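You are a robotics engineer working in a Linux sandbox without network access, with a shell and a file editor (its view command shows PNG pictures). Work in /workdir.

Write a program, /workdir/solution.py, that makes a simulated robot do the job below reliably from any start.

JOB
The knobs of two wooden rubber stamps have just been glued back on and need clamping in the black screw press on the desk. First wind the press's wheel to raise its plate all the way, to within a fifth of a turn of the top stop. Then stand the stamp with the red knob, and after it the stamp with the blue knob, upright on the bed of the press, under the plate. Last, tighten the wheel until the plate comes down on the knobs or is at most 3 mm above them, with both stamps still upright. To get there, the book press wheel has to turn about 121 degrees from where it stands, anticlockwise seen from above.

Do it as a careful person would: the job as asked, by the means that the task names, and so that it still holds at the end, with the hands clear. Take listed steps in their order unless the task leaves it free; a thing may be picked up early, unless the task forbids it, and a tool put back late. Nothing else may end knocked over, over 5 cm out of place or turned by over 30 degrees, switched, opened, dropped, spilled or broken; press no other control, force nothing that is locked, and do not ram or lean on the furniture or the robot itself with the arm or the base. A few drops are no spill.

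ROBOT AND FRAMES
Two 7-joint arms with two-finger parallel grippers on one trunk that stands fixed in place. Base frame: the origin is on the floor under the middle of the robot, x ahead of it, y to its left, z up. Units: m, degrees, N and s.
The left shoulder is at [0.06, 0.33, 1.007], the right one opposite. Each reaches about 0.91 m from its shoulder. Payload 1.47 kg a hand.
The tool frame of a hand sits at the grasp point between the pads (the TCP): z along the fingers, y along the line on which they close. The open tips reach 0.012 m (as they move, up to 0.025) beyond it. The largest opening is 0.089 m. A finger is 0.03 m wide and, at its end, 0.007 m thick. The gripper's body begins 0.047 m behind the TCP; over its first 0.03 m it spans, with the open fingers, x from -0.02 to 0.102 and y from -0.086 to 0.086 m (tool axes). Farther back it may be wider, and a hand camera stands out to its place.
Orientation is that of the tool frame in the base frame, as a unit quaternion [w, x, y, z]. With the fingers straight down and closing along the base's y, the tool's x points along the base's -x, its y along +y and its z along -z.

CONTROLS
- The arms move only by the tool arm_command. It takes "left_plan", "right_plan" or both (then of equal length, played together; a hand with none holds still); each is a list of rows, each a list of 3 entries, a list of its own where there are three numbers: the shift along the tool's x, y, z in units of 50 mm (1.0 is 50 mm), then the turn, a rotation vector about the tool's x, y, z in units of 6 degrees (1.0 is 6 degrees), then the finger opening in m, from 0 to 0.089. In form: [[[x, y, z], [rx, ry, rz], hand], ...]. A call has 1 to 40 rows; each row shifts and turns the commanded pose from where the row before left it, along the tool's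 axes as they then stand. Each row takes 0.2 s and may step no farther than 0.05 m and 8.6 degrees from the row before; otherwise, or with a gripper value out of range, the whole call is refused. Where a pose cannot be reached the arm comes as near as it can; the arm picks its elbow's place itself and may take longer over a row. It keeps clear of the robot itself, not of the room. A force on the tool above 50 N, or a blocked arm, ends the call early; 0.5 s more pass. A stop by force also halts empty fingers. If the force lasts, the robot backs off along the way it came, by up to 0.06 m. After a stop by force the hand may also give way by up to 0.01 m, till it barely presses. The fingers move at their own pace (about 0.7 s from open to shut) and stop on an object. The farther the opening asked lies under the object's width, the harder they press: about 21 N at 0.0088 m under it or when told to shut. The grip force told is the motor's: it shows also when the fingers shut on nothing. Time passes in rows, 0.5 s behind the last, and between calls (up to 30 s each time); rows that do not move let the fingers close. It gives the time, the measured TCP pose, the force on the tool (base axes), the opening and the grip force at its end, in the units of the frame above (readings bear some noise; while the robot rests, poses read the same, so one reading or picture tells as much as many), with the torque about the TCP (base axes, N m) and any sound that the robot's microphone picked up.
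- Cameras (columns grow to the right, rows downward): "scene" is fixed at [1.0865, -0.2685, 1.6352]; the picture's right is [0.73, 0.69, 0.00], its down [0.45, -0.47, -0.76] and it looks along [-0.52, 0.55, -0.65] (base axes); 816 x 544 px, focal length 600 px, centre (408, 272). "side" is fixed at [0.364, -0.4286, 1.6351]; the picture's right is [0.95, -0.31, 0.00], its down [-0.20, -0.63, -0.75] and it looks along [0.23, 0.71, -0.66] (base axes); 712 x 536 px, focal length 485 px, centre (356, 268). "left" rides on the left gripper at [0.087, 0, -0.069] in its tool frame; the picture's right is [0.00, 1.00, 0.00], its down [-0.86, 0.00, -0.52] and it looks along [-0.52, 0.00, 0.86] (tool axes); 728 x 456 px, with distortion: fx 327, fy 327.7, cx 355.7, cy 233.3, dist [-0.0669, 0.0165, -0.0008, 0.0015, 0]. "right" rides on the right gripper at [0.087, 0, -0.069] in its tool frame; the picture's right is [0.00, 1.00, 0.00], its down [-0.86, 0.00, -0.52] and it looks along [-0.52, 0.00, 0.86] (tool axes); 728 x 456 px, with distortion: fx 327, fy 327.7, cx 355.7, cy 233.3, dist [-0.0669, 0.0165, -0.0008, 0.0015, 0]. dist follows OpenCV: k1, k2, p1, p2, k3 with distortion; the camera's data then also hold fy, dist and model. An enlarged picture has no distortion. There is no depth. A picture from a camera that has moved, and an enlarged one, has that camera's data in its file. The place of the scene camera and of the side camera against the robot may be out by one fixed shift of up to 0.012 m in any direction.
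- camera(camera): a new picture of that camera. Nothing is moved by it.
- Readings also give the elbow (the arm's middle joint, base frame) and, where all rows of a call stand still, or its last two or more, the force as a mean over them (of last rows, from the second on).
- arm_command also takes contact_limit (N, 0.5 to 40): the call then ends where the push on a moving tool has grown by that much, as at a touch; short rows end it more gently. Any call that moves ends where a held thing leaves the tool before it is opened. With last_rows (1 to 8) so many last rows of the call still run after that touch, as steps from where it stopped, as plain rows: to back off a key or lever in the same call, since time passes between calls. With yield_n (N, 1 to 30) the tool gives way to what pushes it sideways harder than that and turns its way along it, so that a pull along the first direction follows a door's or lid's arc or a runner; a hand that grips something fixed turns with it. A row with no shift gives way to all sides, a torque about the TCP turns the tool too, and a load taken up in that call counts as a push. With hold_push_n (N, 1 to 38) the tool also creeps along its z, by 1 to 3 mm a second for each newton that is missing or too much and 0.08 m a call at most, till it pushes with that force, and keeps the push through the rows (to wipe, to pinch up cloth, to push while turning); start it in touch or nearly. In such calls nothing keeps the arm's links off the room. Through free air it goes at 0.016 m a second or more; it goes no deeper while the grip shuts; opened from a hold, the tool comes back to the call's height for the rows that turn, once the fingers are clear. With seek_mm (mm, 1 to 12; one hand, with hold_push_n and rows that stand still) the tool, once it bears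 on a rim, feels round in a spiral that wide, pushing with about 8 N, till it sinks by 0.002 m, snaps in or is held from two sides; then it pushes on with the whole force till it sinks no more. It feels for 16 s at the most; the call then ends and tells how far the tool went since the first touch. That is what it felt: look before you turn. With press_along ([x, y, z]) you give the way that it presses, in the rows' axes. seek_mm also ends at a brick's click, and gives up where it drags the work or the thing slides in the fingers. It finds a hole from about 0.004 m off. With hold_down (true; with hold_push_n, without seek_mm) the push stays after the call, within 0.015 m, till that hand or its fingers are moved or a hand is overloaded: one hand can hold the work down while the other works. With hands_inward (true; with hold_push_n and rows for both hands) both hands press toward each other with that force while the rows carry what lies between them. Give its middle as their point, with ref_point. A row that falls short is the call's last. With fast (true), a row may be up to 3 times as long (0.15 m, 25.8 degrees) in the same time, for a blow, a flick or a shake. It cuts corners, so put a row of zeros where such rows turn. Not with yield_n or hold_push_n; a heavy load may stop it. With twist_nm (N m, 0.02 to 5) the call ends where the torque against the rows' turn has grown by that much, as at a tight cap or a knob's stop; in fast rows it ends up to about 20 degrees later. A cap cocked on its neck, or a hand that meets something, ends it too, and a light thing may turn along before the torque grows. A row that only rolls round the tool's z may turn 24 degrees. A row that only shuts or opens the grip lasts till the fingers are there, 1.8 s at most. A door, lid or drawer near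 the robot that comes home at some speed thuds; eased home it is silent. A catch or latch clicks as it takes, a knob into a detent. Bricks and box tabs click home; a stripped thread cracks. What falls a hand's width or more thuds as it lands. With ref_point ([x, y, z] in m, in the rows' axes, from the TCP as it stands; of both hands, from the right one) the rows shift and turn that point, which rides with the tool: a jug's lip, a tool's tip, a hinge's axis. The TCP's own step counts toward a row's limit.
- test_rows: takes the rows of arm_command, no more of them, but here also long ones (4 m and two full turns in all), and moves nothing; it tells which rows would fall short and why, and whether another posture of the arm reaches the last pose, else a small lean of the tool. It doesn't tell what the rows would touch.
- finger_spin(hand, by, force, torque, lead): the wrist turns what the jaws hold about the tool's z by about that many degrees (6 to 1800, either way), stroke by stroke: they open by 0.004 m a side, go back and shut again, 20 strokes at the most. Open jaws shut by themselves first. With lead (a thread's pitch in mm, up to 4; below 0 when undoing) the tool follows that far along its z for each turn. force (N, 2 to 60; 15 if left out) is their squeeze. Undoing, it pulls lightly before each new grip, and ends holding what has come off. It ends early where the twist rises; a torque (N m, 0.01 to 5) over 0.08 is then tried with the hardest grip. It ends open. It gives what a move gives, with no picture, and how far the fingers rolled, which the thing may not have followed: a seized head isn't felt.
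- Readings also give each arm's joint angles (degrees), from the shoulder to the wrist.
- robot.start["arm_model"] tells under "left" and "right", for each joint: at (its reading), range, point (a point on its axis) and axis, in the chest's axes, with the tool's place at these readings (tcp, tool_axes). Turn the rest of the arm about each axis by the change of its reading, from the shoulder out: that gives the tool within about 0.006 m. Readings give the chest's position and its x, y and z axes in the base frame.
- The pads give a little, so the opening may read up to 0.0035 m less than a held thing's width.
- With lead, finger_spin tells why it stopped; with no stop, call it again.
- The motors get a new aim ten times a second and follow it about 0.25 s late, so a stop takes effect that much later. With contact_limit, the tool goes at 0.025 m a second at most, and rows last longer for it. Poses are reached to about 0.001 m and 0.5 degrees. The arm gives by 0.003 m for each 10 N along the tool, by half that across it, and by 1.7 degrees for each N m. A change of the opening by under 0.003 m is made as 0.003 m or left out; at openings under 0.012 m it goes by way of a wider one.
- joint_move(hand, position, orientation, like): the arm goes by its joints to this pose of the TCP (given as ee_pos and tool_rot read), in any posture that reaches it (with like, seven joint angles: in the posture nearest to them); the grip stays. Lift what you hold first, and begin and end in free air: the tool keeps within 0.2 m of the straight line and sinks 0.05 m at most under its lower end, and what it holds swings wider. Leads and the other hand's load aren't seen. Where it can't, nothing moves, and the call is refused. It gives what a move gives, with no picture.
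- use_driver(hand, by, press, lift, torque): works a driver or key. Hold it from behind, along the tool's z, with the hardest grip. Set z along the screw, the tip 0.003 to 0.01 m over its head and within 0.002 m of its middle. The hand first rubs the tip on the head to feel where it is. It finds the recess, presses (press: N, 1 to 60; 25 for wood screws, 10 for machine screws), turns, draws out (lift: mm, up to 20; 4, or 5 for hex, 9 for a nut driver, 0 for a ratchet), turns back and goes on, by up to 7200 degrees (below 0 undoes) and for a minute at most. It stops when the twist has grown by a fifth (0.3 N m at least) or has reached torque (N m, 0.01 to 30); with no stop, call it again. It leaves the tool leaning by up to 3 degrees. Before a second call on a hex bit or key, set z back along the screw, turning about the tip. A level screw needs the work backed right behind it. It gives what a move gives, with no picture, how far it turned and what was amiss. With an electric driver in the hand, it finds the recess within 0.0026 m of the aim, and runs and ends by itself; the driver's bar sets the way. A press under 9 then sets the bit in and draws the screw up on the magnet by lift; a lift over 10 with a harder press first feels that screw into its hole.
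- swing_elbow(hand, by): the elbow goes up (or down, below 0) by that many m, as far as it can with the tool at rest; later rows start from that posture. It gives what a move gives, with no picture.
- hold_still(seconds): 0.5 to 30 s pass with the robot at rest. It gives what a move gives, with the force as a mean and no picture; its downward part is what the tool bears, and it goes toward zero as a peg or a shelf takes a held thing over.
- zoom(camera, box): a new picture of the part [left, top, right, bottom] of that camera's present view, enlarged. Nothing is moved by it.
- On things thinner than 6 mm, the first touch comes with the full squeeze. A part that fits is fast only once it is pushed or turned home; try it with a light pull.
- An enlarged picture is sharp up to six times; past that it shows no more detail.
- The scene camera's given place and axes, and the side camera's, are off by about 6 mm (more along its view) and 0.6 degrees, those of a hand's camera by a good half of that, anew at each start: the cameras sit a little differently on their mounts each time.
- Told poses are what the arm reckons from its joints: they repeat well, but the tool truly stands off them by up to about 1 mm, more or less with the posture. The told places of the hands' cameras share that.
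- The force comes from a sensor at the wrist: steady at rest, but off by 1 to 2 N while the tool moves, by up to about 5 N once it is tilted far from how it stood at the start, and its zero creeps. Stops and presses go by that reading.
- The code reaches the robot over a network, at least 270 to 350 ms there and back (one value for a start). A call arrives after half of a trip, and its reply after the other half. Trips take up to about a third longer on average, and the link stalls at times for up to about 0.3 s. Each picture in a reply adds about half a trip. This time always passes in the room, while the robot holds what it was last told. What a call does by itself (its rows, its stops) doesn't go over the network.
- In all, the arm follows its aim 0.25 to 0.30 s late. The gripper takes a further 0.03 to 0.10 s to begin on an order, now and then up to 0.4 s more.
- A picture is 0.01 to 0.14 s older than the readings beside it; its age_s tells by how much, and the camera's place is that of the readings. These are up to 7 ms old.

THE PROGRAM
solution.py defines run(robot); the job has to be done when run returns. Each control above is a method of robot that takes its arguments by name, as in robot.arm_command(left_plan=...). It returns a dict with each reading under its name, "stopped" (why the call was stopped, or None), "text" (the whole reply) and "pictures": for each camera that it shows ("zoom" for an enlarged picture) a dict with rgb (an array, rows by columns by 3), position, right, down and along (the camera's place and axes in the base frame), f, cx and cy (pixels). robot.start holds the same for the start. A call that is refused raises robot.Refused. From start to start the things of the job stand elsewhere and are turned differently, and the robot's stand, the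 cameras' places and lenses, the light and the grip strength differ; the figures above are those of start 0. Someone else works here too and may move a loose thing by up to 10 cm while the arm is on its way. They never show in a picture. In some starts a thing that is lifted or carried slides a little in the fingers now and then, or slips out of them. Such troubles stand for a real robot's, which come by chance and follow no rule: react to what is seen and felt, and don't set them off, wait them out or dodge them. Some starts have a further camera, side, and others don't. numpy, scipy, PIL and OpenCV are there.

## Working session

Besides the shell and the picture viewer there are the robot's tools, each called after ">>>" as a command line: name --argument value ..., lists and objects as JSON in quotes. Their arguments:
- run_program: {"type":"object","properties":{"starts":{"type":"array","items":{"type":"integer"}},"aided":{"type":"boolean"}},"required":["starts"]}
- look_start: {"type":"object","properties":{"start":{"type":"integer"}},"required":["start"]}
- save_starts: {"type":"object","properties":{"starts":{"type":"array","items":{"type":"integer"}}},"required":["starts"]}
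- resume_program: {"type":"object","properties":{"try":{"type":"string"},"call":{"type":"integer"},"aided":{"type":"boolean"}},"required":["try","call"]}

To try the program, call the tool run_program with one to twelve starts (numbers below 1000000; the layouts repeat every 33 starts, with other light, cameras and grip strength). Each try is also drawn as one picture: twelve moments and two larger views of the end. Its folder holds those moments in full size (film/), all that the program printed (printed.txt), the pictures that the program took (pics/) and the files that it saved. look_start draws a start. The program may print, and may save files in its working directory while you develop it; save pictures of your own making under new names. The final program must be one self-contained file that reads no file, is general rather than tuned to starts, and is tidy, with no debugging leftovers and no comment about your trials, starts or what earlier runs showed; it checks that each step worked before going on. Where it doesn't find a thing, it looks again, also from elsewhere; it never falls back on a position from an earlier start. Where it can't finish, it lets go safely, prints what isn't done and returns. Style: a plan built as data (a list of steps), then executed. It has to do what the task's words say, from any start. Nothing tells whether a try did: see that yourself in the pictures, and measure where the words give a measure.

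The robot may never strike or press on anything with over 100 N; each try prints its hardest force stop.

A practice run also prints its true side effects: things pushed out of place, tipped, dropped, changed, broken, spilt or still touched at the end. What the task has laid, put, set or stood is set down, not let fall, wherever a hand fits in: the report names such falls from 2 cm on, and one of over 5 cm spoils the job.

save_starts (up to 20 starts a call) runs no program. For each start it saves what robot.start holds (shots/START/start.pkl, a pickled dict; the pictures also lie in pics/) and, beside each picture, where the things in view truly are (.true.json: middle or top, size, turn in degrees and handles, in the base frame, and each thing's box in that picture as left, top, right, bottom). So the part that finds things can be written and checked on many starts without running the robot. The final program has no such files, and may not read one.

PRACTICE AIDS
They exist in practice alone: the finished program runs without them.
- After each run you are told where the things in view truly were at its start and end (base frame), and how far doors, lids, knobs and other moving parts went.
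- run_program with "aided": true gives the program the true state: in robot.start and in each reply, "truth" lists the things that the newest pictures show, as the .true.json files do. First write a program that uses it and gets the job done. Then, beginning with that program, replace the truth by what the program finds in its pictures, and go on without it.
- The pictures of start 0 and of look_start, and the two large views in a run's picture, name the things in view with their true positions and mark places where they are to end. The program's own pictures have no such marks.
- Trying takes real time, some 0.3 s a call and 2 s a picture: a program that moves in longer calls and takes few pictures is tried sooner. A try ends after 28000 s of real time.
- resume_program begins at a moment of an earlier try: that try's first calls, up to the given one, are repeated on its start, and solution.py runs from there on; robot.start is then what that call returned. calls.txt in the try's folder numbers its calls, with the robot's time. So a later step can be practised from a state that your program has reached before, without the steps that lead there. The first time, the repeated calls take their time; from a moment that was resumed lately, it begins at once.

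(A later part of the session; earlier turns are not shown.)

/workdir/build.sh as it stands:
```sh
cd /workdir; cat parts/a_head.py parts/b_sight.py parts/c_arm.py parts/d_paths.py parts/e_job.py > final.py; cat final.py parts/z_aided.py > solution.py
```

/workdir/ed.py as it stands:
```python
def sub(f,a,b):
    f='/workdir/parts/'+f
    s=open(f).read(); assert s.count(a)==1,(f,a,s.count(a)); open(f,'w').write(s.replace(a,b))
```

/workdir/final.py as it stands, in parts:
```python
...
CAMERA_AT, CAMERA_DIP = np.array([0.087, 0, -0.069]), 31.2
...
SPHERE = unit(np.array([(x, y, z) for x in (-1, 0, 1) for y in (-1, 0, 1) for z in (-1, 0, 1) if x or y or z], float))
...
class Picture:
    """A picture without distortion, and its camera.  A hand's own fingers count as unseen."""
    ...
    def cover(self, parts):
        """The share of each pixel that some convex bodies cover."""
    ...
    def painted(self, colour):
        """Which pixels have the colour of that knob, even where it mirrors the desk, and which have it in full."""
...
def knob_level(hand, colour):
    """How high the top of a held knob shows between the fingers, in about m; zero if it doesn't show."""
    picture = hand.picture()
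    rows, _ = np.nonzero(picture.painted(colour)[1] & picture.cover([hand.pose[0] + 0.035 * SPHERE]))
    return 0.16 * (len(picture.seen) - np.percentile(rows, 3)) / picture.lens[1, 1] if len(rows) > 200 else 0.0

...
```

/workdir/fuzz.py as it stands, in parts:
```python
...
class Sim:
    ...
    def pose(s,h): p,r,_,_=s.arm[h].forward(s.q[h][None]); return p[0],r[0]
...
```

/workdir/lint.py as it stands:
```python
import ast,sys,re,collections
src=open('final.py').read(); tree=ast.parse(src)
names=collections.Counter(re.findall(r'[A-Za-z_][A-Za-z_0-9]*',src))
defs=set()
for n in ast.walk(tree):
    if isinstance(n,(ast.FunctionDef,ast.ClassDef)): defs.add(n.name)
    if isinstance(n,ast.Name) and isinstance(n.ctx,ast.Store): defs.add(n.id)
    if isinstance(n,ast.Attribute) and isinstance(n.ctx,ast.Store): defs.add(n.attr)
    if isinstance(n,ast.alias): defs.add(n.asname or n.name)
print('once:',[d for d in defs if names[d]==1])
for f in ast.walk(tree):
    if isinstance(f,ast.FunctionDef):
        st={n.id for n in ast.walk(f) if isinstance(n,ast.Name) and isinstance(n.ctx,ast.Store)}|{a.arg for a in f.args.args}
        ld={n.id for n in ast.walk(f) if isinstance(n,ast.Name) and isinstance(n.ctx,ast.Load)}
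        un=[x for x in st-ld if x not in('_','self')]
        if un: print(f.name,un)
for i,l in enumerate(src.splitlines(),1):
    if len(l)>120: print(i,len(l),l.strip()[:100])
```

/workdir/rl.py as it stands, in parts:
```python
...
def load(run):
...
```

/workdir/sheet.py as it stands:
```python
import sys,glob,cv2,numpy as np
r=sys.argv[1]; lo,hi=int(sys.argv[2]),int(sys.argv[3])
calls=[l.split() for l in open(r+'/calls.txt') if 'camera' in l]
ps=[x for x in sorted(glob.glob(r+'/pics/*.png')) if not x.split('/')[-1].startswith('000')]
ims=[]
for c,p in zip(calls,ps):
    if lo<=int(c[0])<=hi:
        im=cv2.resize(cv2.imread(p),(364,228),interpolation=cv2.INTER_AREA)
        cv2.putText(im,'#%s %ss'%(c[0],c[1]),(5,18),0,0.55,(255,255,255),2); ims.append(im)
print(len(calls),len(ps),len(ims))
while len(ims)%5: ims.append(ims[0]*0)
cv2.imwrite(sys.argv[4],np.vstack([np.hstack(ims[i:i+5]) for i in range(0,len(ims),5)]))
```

View /workdir/view/b.png

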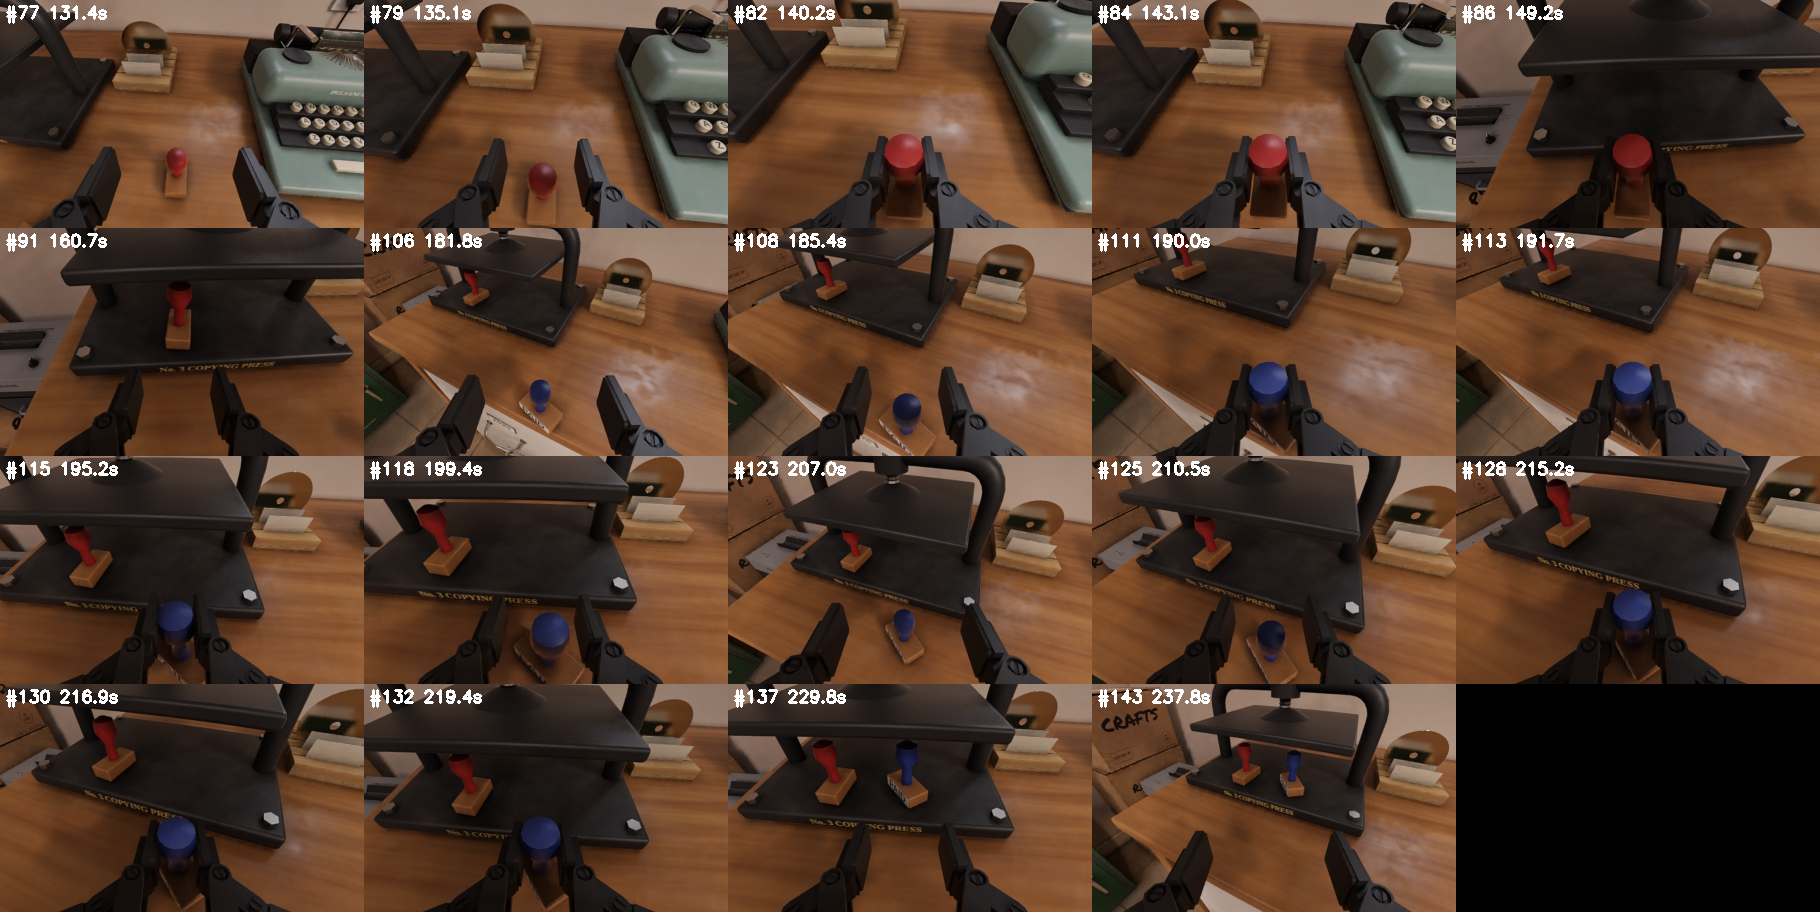

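View /workdir/view/c.png

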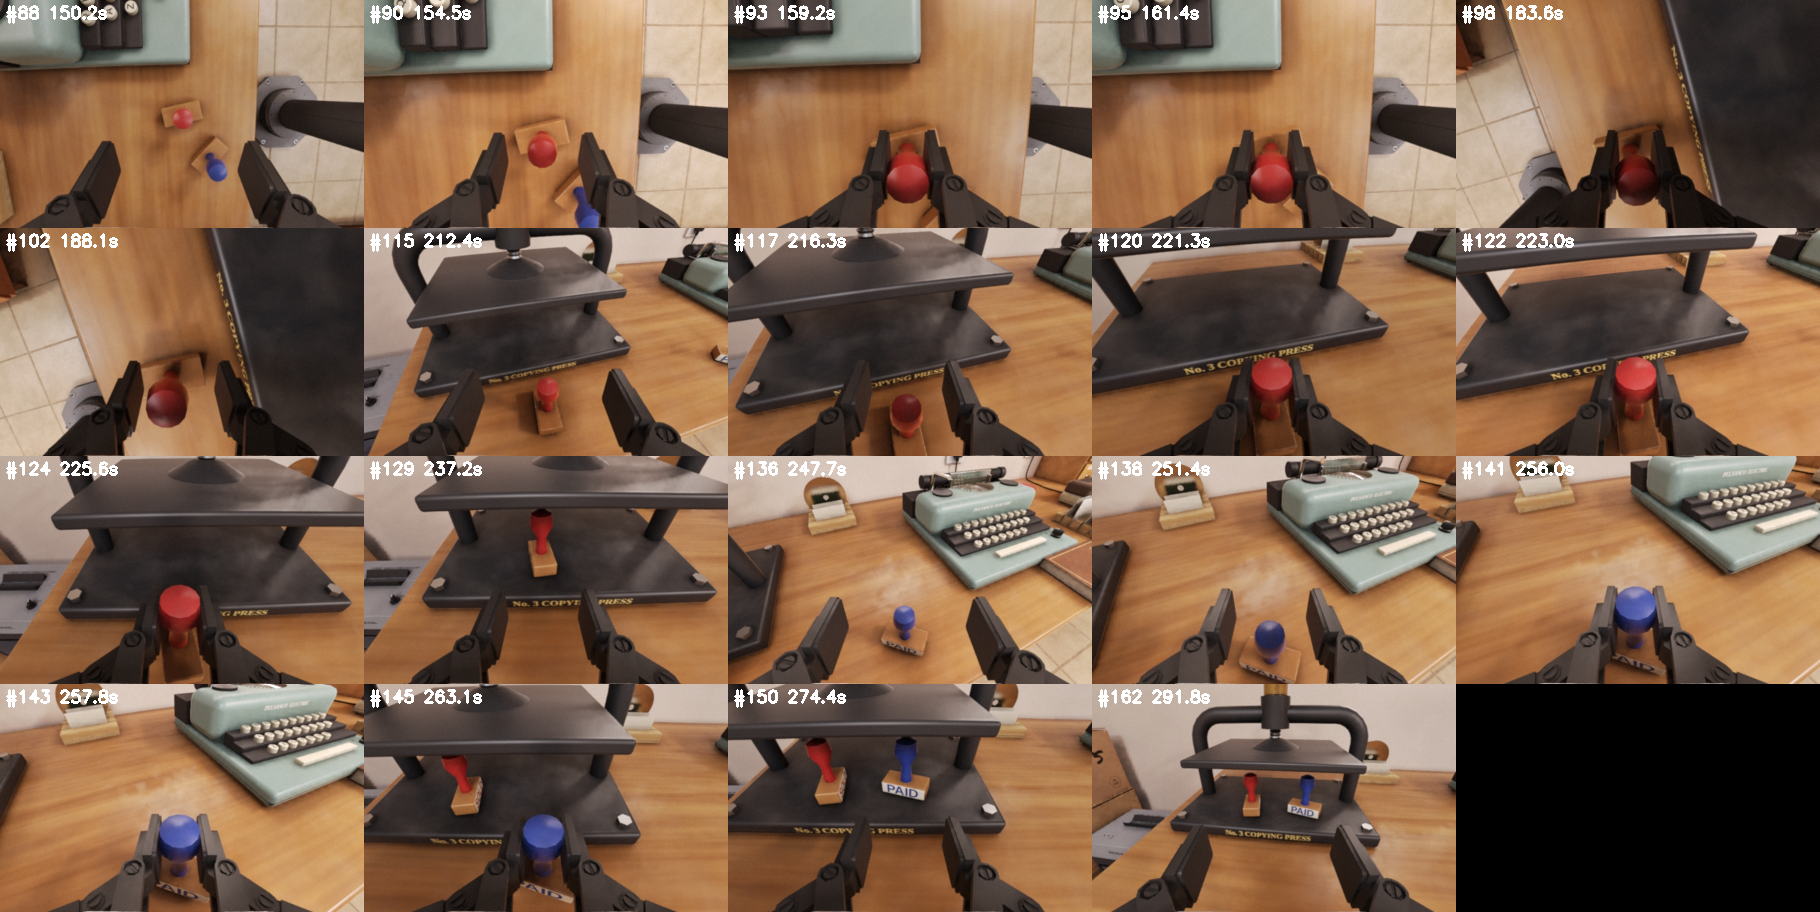

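View /workdir/view/d.png

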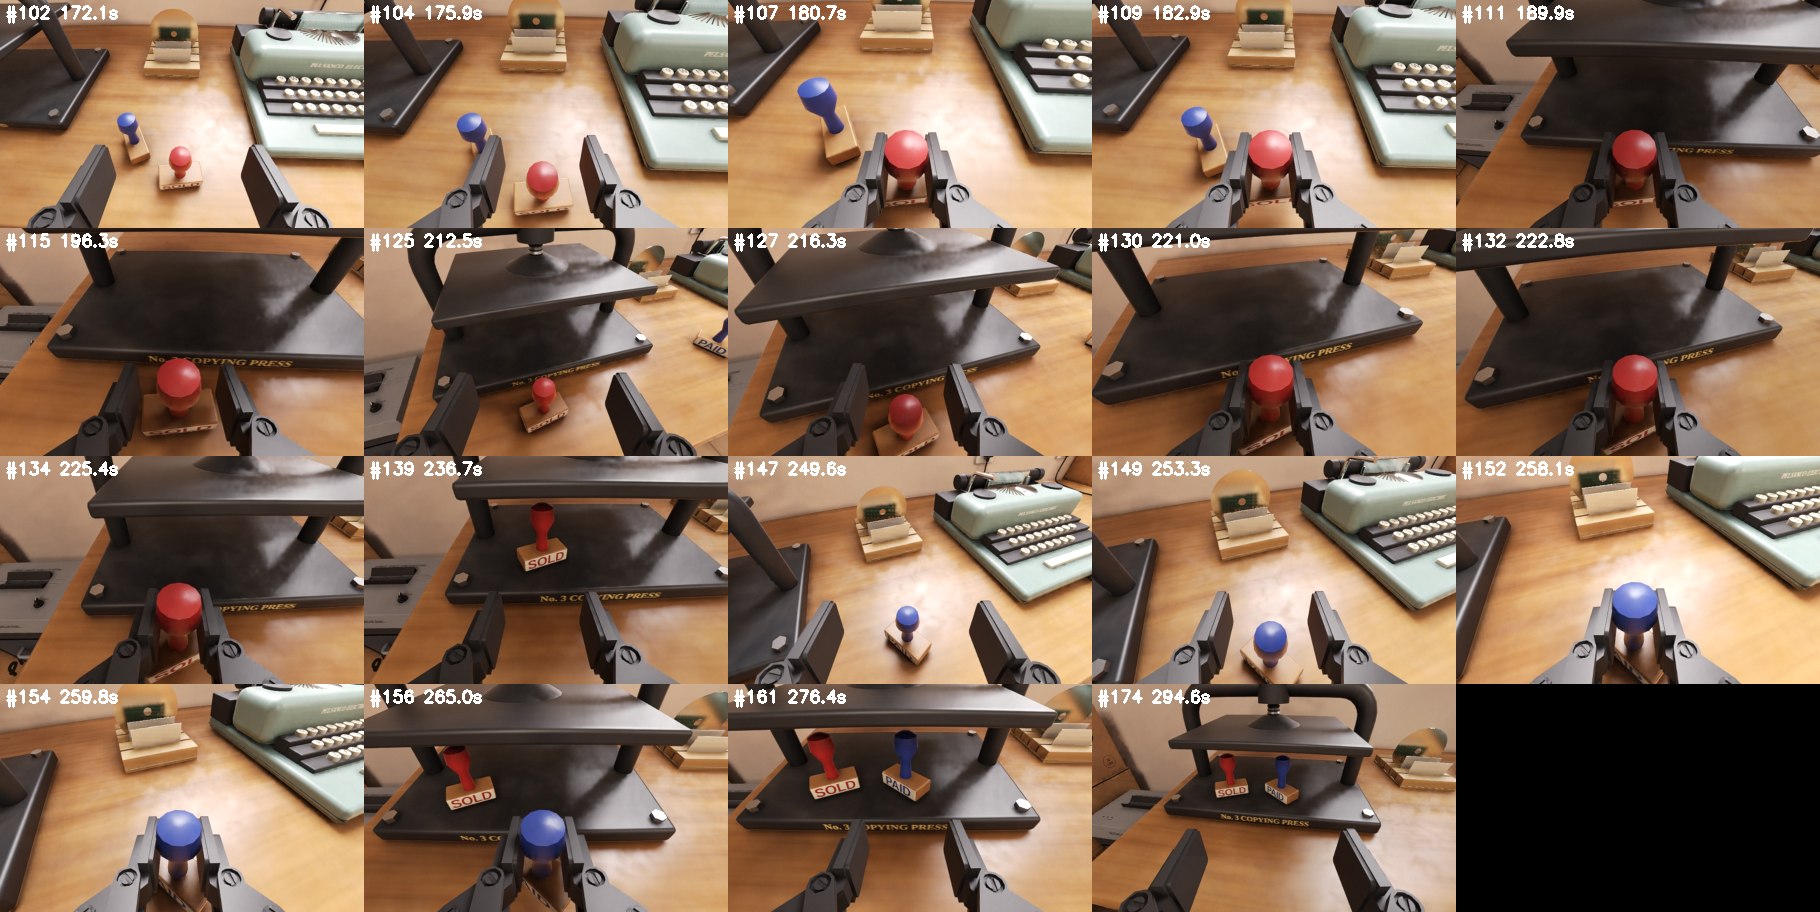

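```bash
cd /workdir && cat rl.py | head -40; ls runs/033_start308/pics | head -70 | tr '\n' ' '; sed -n '100,118p' runs/033_start308/calls.txt
```

```text
"""load pictures of a dev run together with their truth"""
import json,glob,os,numpy as np,cv2
from final import *
class H: camera_shift=np.zeros(3)
def load(run):
    ts=sorted(glob.glob(run+'/t[0-9]*.json')); ps=[p for p in sorted(glob.glob(run+'/pics/*.png')) if not os.path.basename(p).startswith('000') and ('left' in p[-10:] or 'right' in p[-10:])]
    out=[]
    for t,p in zip(ts,ps):
        d=json.load(open(t)); c=json.load(open(p[:-4]+'.json'))
        assert np.allclose(c['position'],d['cam']['position'],atol=2e-4),(t,p)
        h=H(); h.pose=np.array(d['ee']),np.array(d['R']); h.width=d['w']; h.camera_shift=np.array(d.get('shift',[0,0,0.]))
        data=dict(d['cam']); data['rgb']=cv2.imread(p)[...,::-1].copy()
        P=d['press']; press=P and Press(P[:3],P[3],P[4],P[5])
        out.append(dict(n=int(os.path.basename(t)[1:4]),file=p,data=data,hand=h,press=press,truth={x['name']:x for x in d['truth']}))
    return out
000_left.json 000_left.png 000_right.json 000_right.png 000_scene.json 000_scene.png 000_side.json 000_side.png 019_left.json 019_left.png 028_left.json 028_left.png 033_left.json 033_left.png 049_left.json 049_left.png 058_left.json 058_left.png 065_left.json 065_left.png 073_left.json 073_left.png 083_left.json 083_left.png 089_left.json 089_left.png 095_left.json 095_left.png 101_left.json 101_left.png 114_left.json 114_left.png 116_left.json 116_left.png 127_left.json 127_left.png 129_left.json 129_left.png 132_left.json 132_left.png 135_left.json 135_left.png 137_left.json 137_left.png 142_left.json 142_left.png 153_left.json 153_left.png 156_left.json 156_left.png 159_left.json 159_left.png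 161_left.json 161_left.png 163_left.json 163_left.png 169_left.json 169_left.png 178_left.json 178_left.png 180_left.json 180_left.png 184_left.json 184_left.png 186_left.json 186_left.png 188_left.json 188_left.png 194_left.json 194_left.png 100 170.2 s joint_move
101 171.7 s joint_move
102 172.1 s camera
103 175.6 s arm_command
104 175.9 s camera
105 178.9 s arm_command
106 180.4 s arm_command
107 180.7 s camera
108 182.6 s arm_command
109 182.9 s camera
110 189.6 s arm_command
111 189.9 s camera
112 192.5 s arm_command
113 194.5 s arm_command
114 196.0 s arm_command
115 196.3 s camera
116 198.6 s arm_command
117 200.5 s joint_move
118 201.9 s joint_move
```

```bash
cd /workdir && cat runs/033_start308/pics/132_left.json; cat > kl.py <<'E'
import sys,glob,json,cv2,numpy as np
from final import *
r=sys.argv[1]
calls=[l.split() for l in open(r+'/calls.txt') if 'camera' in l]
ps=[x for x in sorted(glob.glob(r+'/pics/*.png')) if not x.split('/')[-1].startswith('000')]
c_,s_=np.cos(np.radians(CAMERA_DIP)),np.sin(np.radians(CAMERA_DIP)); M=np.array([[0,1,0],[-c_,0,-s_],[-s_,0,c_]])
class H:
    camera_shift=np.zeros(3); width=.027
    def __init__(s,p):
        s.d=json.load(open(p[:-4]+'.json')); s.d['rgb']=cv2.imread(p)[...,::-1].copy()
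        R=np.array([s.d[k] for k in('right','down','along')]).T@M; s.pose=np.array(s.d['position'])-R@CAMERA_AT,R
    def picture(s): return Picture(s.d,s)
ims=[]
for c,p in zip(calls,ps):
    if c[0] in sys.argv[3:]:
        h=H(p); print(c[0],p,knob_level(h,sys.argv[2]))
        P=h.picture(); m=(P.painted(sys.argv[2])[1]&P.cover([h.pose[0]+.035*SPHERE]))>0
        im=np.clip(np.exp(P.logs)-8,0,255).astype(np.uint8)[...,::-1].copy(); im2=im.copy(); im2[m]=(0,255,0); ims.append(np.vstack([im[200:,230:500],im2[200:,230:500]]))
cv2.imwrite('view/e.png',np.hstack(ims))
E
python3 kl.py runs/033_start308 red 107 109 111 130 132 134
```

```text
{"position": [0.5441, -0.0439, 0.9204], "right": [0.0495, -0.9987, -0.0019], "down": [-0.7725, -0.0371, -0.6339], "along": [0.633, 0.0328, -0.7734], "f": 327.0, "cx": 355.7, "cy": 233.3, "fy": 327.7, "dist": [-0.0669, 0.0165, -0.0008, 0.0015, 0], "model": "radial", "age_s": 0.038}107 runs/033_start308/pics/132_left.png 0.08788526090936832
109 runs/033_start308/pics/135_left.png 0.08739700945987183
111 runs/033_start308/pics/137_left.png 0.09374427830332621
130 runs/033_start308/pics/159_left.png 0.09618553555080867
132 runs/033_start308/pics/161_left.png 0.09618553555080867
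134 runs/033_start308/pics/163_left.png 0.09667378700030516
```

View /workdir/view/e.png

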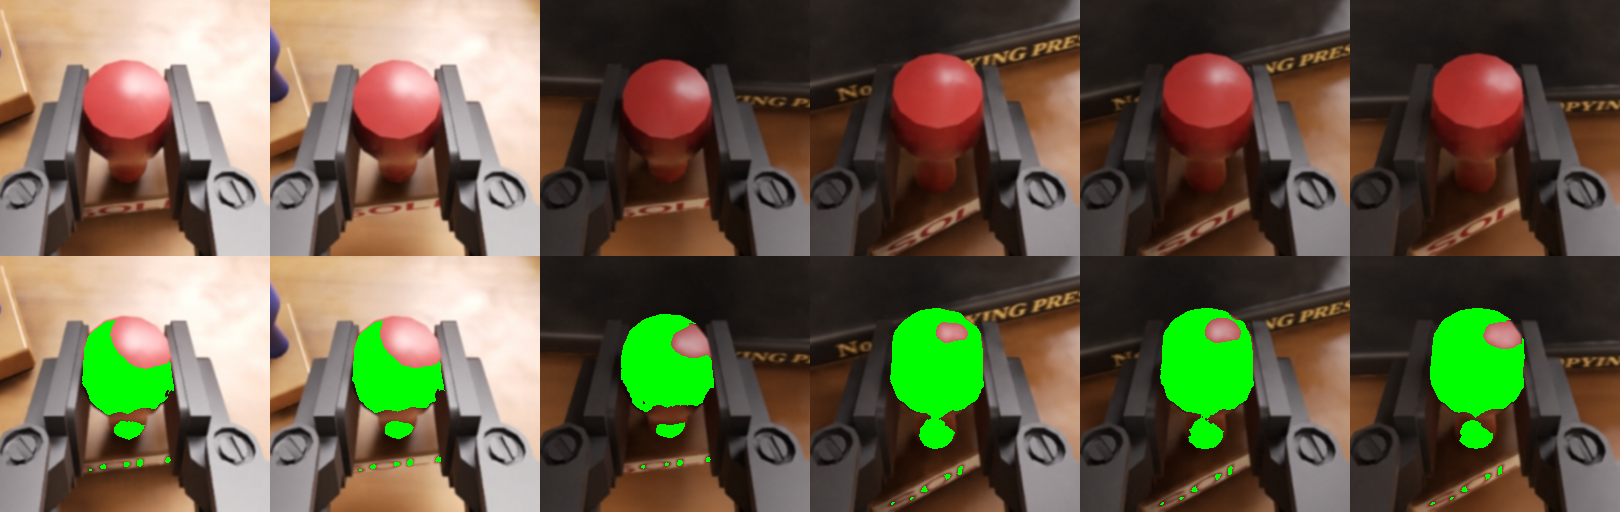

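```bash
cd /workdir && cat > kl2.py <<'E'
import sys,glob,json,cv2,re,numpy as np
from final import *
c_,s_=np.cos(np.radians(CAMERA_DIP)),np.sin(np.radians(CAMERA_DIP)); M=np.array([[0,1,0],[-c_,0,-s_],[-s_,0,c_]])
class H:
    camera_shift=np.zeros(3); width=.027
    def __init__(s,p):
        s.d=json.load(open(p[:-4]+'.json')); s.d['rgb']=cv2.imread(p)[...,::-1].copy()
        R=np.array([s.d[k] for k in('right','down','along')]).T@M; s.pose=np.array(s.d['position'])-R@CAMERA_AT,R
    def picture(s): return Picture(s.d,s)
def levels(P,h,col):
    loose,full=P.painted(col); z=P.cover([h.pose[0]+.035*SPHERE]); out=[]
    k=lambda v:1000*.16*(len(P.seen)-v)/P.lens[1,1]
    rows,_=np.nonzero(full&z); out.append(k(np.percentile(rows,3)) if len(rows)>200 else 0)
    for m in(full&z,loose&z):
        n,lab,st,_=cv2.connectedComponentsWithStats(m.astype(np.uint8))
        i=1+st[1:,4].argmax() if n>1 else 0
        out.append(k(st[i,1]) if n>1 and st[i,4]>200 else 0)
    return out,len(rows)
for r in sorted(sum((glob.glob(a) for a in sys.argv[1:]),[])):
    L=[l.split() for l in open(r+'/calls.txt')]
    s=''.join({'joint_move':'j','arm_command':'a','camera':'C'}.get(l[3],'?') for l in L)
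    ps=[x for x in sorted(glob.glob(r+'/pics/*.png')) if not x.split('/')[-1].startswith('000')]
    pic=dict(zip([i for i,c in enumerate(s) if c=='C'],ps))
    for m in re.finditer('CaCaa(C)a{1,2}(C)(?:a{1,2}(C))?',s):
        idx=[m.start(g) for g in(1,2,3) if m.group(g)]
        hs=[H(pic[i]) for i in idx]; Ps=[h.picture() for h in hs]
        col=max(('red','blue'),key=lambda c:levels(Ps[0],hs[0],c)[1])
        v=np.array([levels(P,h,col)[0] for P,h in zip(Ps,hs)]); d=v[1:]-v[0]; d=d[np.abs(d).argmax(0),range(3)]
        print(r,idx[0]+1,col,np.round(v[0]),' '.join('%6.1f'%x for x in d))
E
python3 kl2.py 'runs/026_*' 'runs/027_*' 'runs/031_*' 'runs/032_*' 'runs/033_*' > kl.txt; wc -l kl.txt; awk '{a=$(NF-2);b=$(NF-1);c=$NF; if (a*a>4||b*b>4||c*c>4) print}' kl.txt
```

```text
121 kl.txt
runs/026_start204 73 red [77. 80. 81.]   -2.4   -2.9   -1.5
runs/026_start207 118 blue [ 97. 100. 101.]  -53.7  -54.2  -54.2
runs/026_start211 89 red [90. 93. 93.]   -9.3   -9.8  -10.3
runs/026_start211 117 red [91. 94. 94.]  -26.4  -27.3  -26.9
runs/027_start212 114 blue [92. 95. 96.]  -82.5  -95.2  -85.0
runs/027_start213 85 red [91. 96. 97.]    3.9    2.0    1.0
runs/027_start214 325 blue [86. 89. 95.]    6.3    6.3    0.5
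runs/027_start216 101 red [91. 94. 95.]   -5.9   -5.9   -5.9
runs/027_start216 143 blue [91. 94. 94.]   -2.4   -2.4   -2.9
runs/027_start218 76 red [74. 78. 79.]   -2.9   -3.4   -1.0
runs/027_start222 111 blue [93. 96. 97.]   -2.4   -2.9   -3.9
runs/027_start222 143 blue [70. 71. 72.]   24.9   26.9   26.4
runs/027_start223 79 red [93. 96. 97.]  -18.6  -19.5  -19.5
runs/027_start223 114 blue [89. 93. 94.]    2.4    2.0    0.5
runs/031_start226 111 blue [91. 94. 95.]   -7.4   -7.8   -8.3
runs/031_start227 104 red [90. 96. 97.]    3.9    1.5    1.0
runs/031_start228 97 red [89. 95. 98.]    5.9    3.4   -0.5
runs/031_start230 89 red [93. 97. 97.]   -3.9   -4.4   -4.4
runs/031_start251 90 red [74. 77. 79.]    2.4    2.4    2.9
runs/031_start254 109 red [76. 82. 83.]    2.9   -0.5   -0.5
runs/032_start56 107 red [74. 79. 80.]   -3.9   -3.9   -4.4
runs/033_start300 111 blue [89. 92. 92.]   -9.8  -10.3  -10.7
runs/033_start303 93 red [78. 83. 85.]   -0.5  -11.7   -2.4
runs/033_start308 107 red [88. 94. 96.]    5.9    2.9    1.5
```

```bash
cd /workdir && python3 - <<'E'
from ed import sub
sub('b_sight.py','''    rows, _ = np.nonzero(picture.painted(colour)[1] & picture.cover([hand.pose[0] + 0.035 * SPHERE]))
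    return 0.16 * (len(picture.seen) - np.percentile(rows, 3)) / picture.lens[1, 1] if len(rows) > 200 else 0.0''',
'''    paint = picture.painted(colour)[0] & picture.cover([hand.pose[0] + 0.035 * SPHERE])
    patches = cv2.connectedComponentsWithStats(paint)[2][1:, [cv2.CC_STAT_AREA, cv2.CC_STAT_TOP]]
    _, top = max([[200, len(paint)], *patches.tolist()])
    return 0.16 * (len(paint) - top) / picture.lens[1, 1]''')
E
sh build.sh; python3 lint.py; cp final.py solution.py; python3 kl.py runs/033_start308 red 107 109 111 130 132 134;  python3 kl.py runs/033_start300 blue 111 113 115 128 130 132 82; awk '{print $(NF-3)}' kl.txt | tr -d '].' | sort -n | uniq -c | tr '\n' ';'; python3 sheet.py runs/027_start222 100 190 view/b.png
```

```text
once: ['run']
search_press ['row']
107 runs/033_start308/pics/132_left.png 0.09569728410131217
109 runs/033_start308/pics/135_left.png 0.09569728410131217
111 runs/033_start308/pics/137_left.png 0.09716203844980165
130 runs/033_start308/pics/159_left.png 0.10009154714678059
132 runs/033_start308/pics/161_left.png 0.10009154714678059
134 runs/033_start308/pics/163_left.png 0.10009154714678059
82 runs/033_start300/pics/104_left.png 0.0
111 runs/033_start300/pics/138_left.png 0.09227952395483675
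113 runs/033_start300/pics/140_left.png 0.09227952395483675
115 runs/033_start300/pics/142_left.png 0.08153799206591394
128 runs/033_start300/pics/157_left.png 0.09325602685382973
130 runs/033_start300/pics/159_left.png 0.09325602685382973
132 runs/033_start300/pics/162_left.png 0.09325602685382973
      1 72;      2 79;      1 80;      1 81;      1 83;      1 85;      4 92;      5 93;     13 94;      9 95;     22 96;     23 97;     22 98;      7 99;      5 100;      4 101;44 44 16
```

View /workdir/view/b.png

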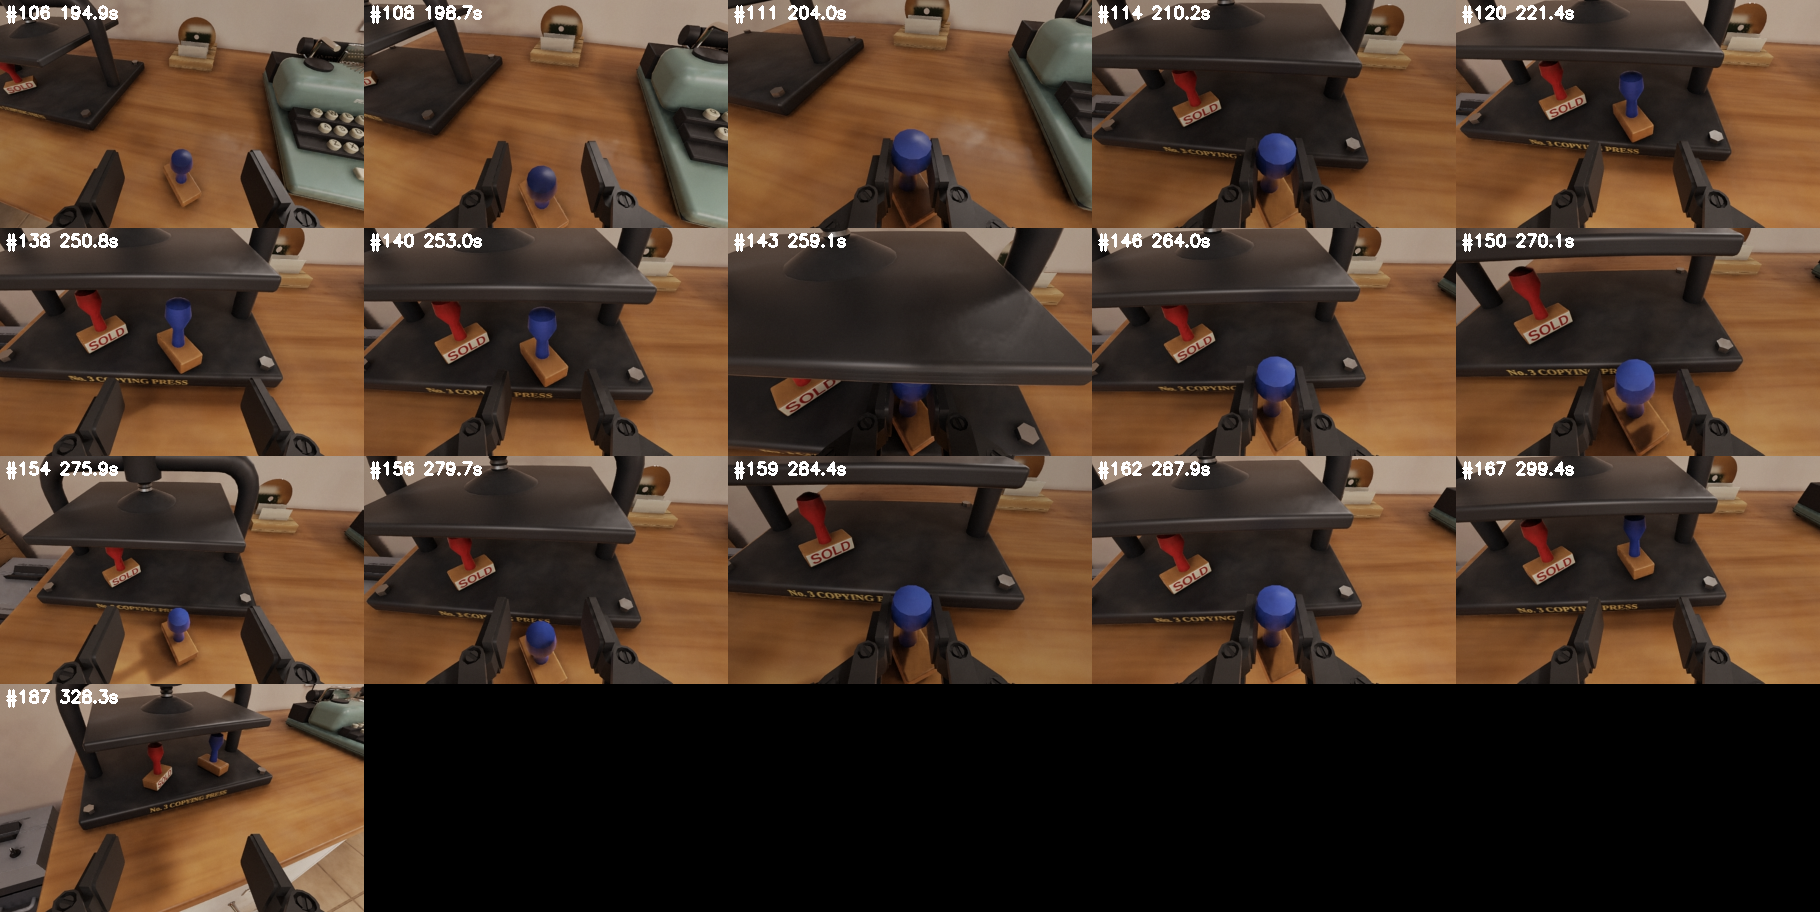

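```bash
cd /workdir && cp -r parts parts_v33 && export OMP_NUM_THREADS=1 OPENBLAS_NUM_THREADS=1 && (timeout 400 python3 fuzz.py 200 22 0.45 0.15 > f1.txt 2>&1 &) ; timeout 400 python3 fuzz.py 300 22 0.45 0.15 > f2.txt 2>&1; sleep 20; grep -h '^seed' f1.txt f2.txt | awk '{print $5}' | sort | uniq -c; grep -h -A1 -E 'FAIL|CRASH' f1.txt f2.txt | cut -c1-900; grep -h -o -E '(HIT|TOUCH|LET FALL|REFUSED|SAYS Could)[^|]*' f1.txt f2.txt | sort | uniq -c; cmp final.py solution.py
```

```text
     44 OK
```

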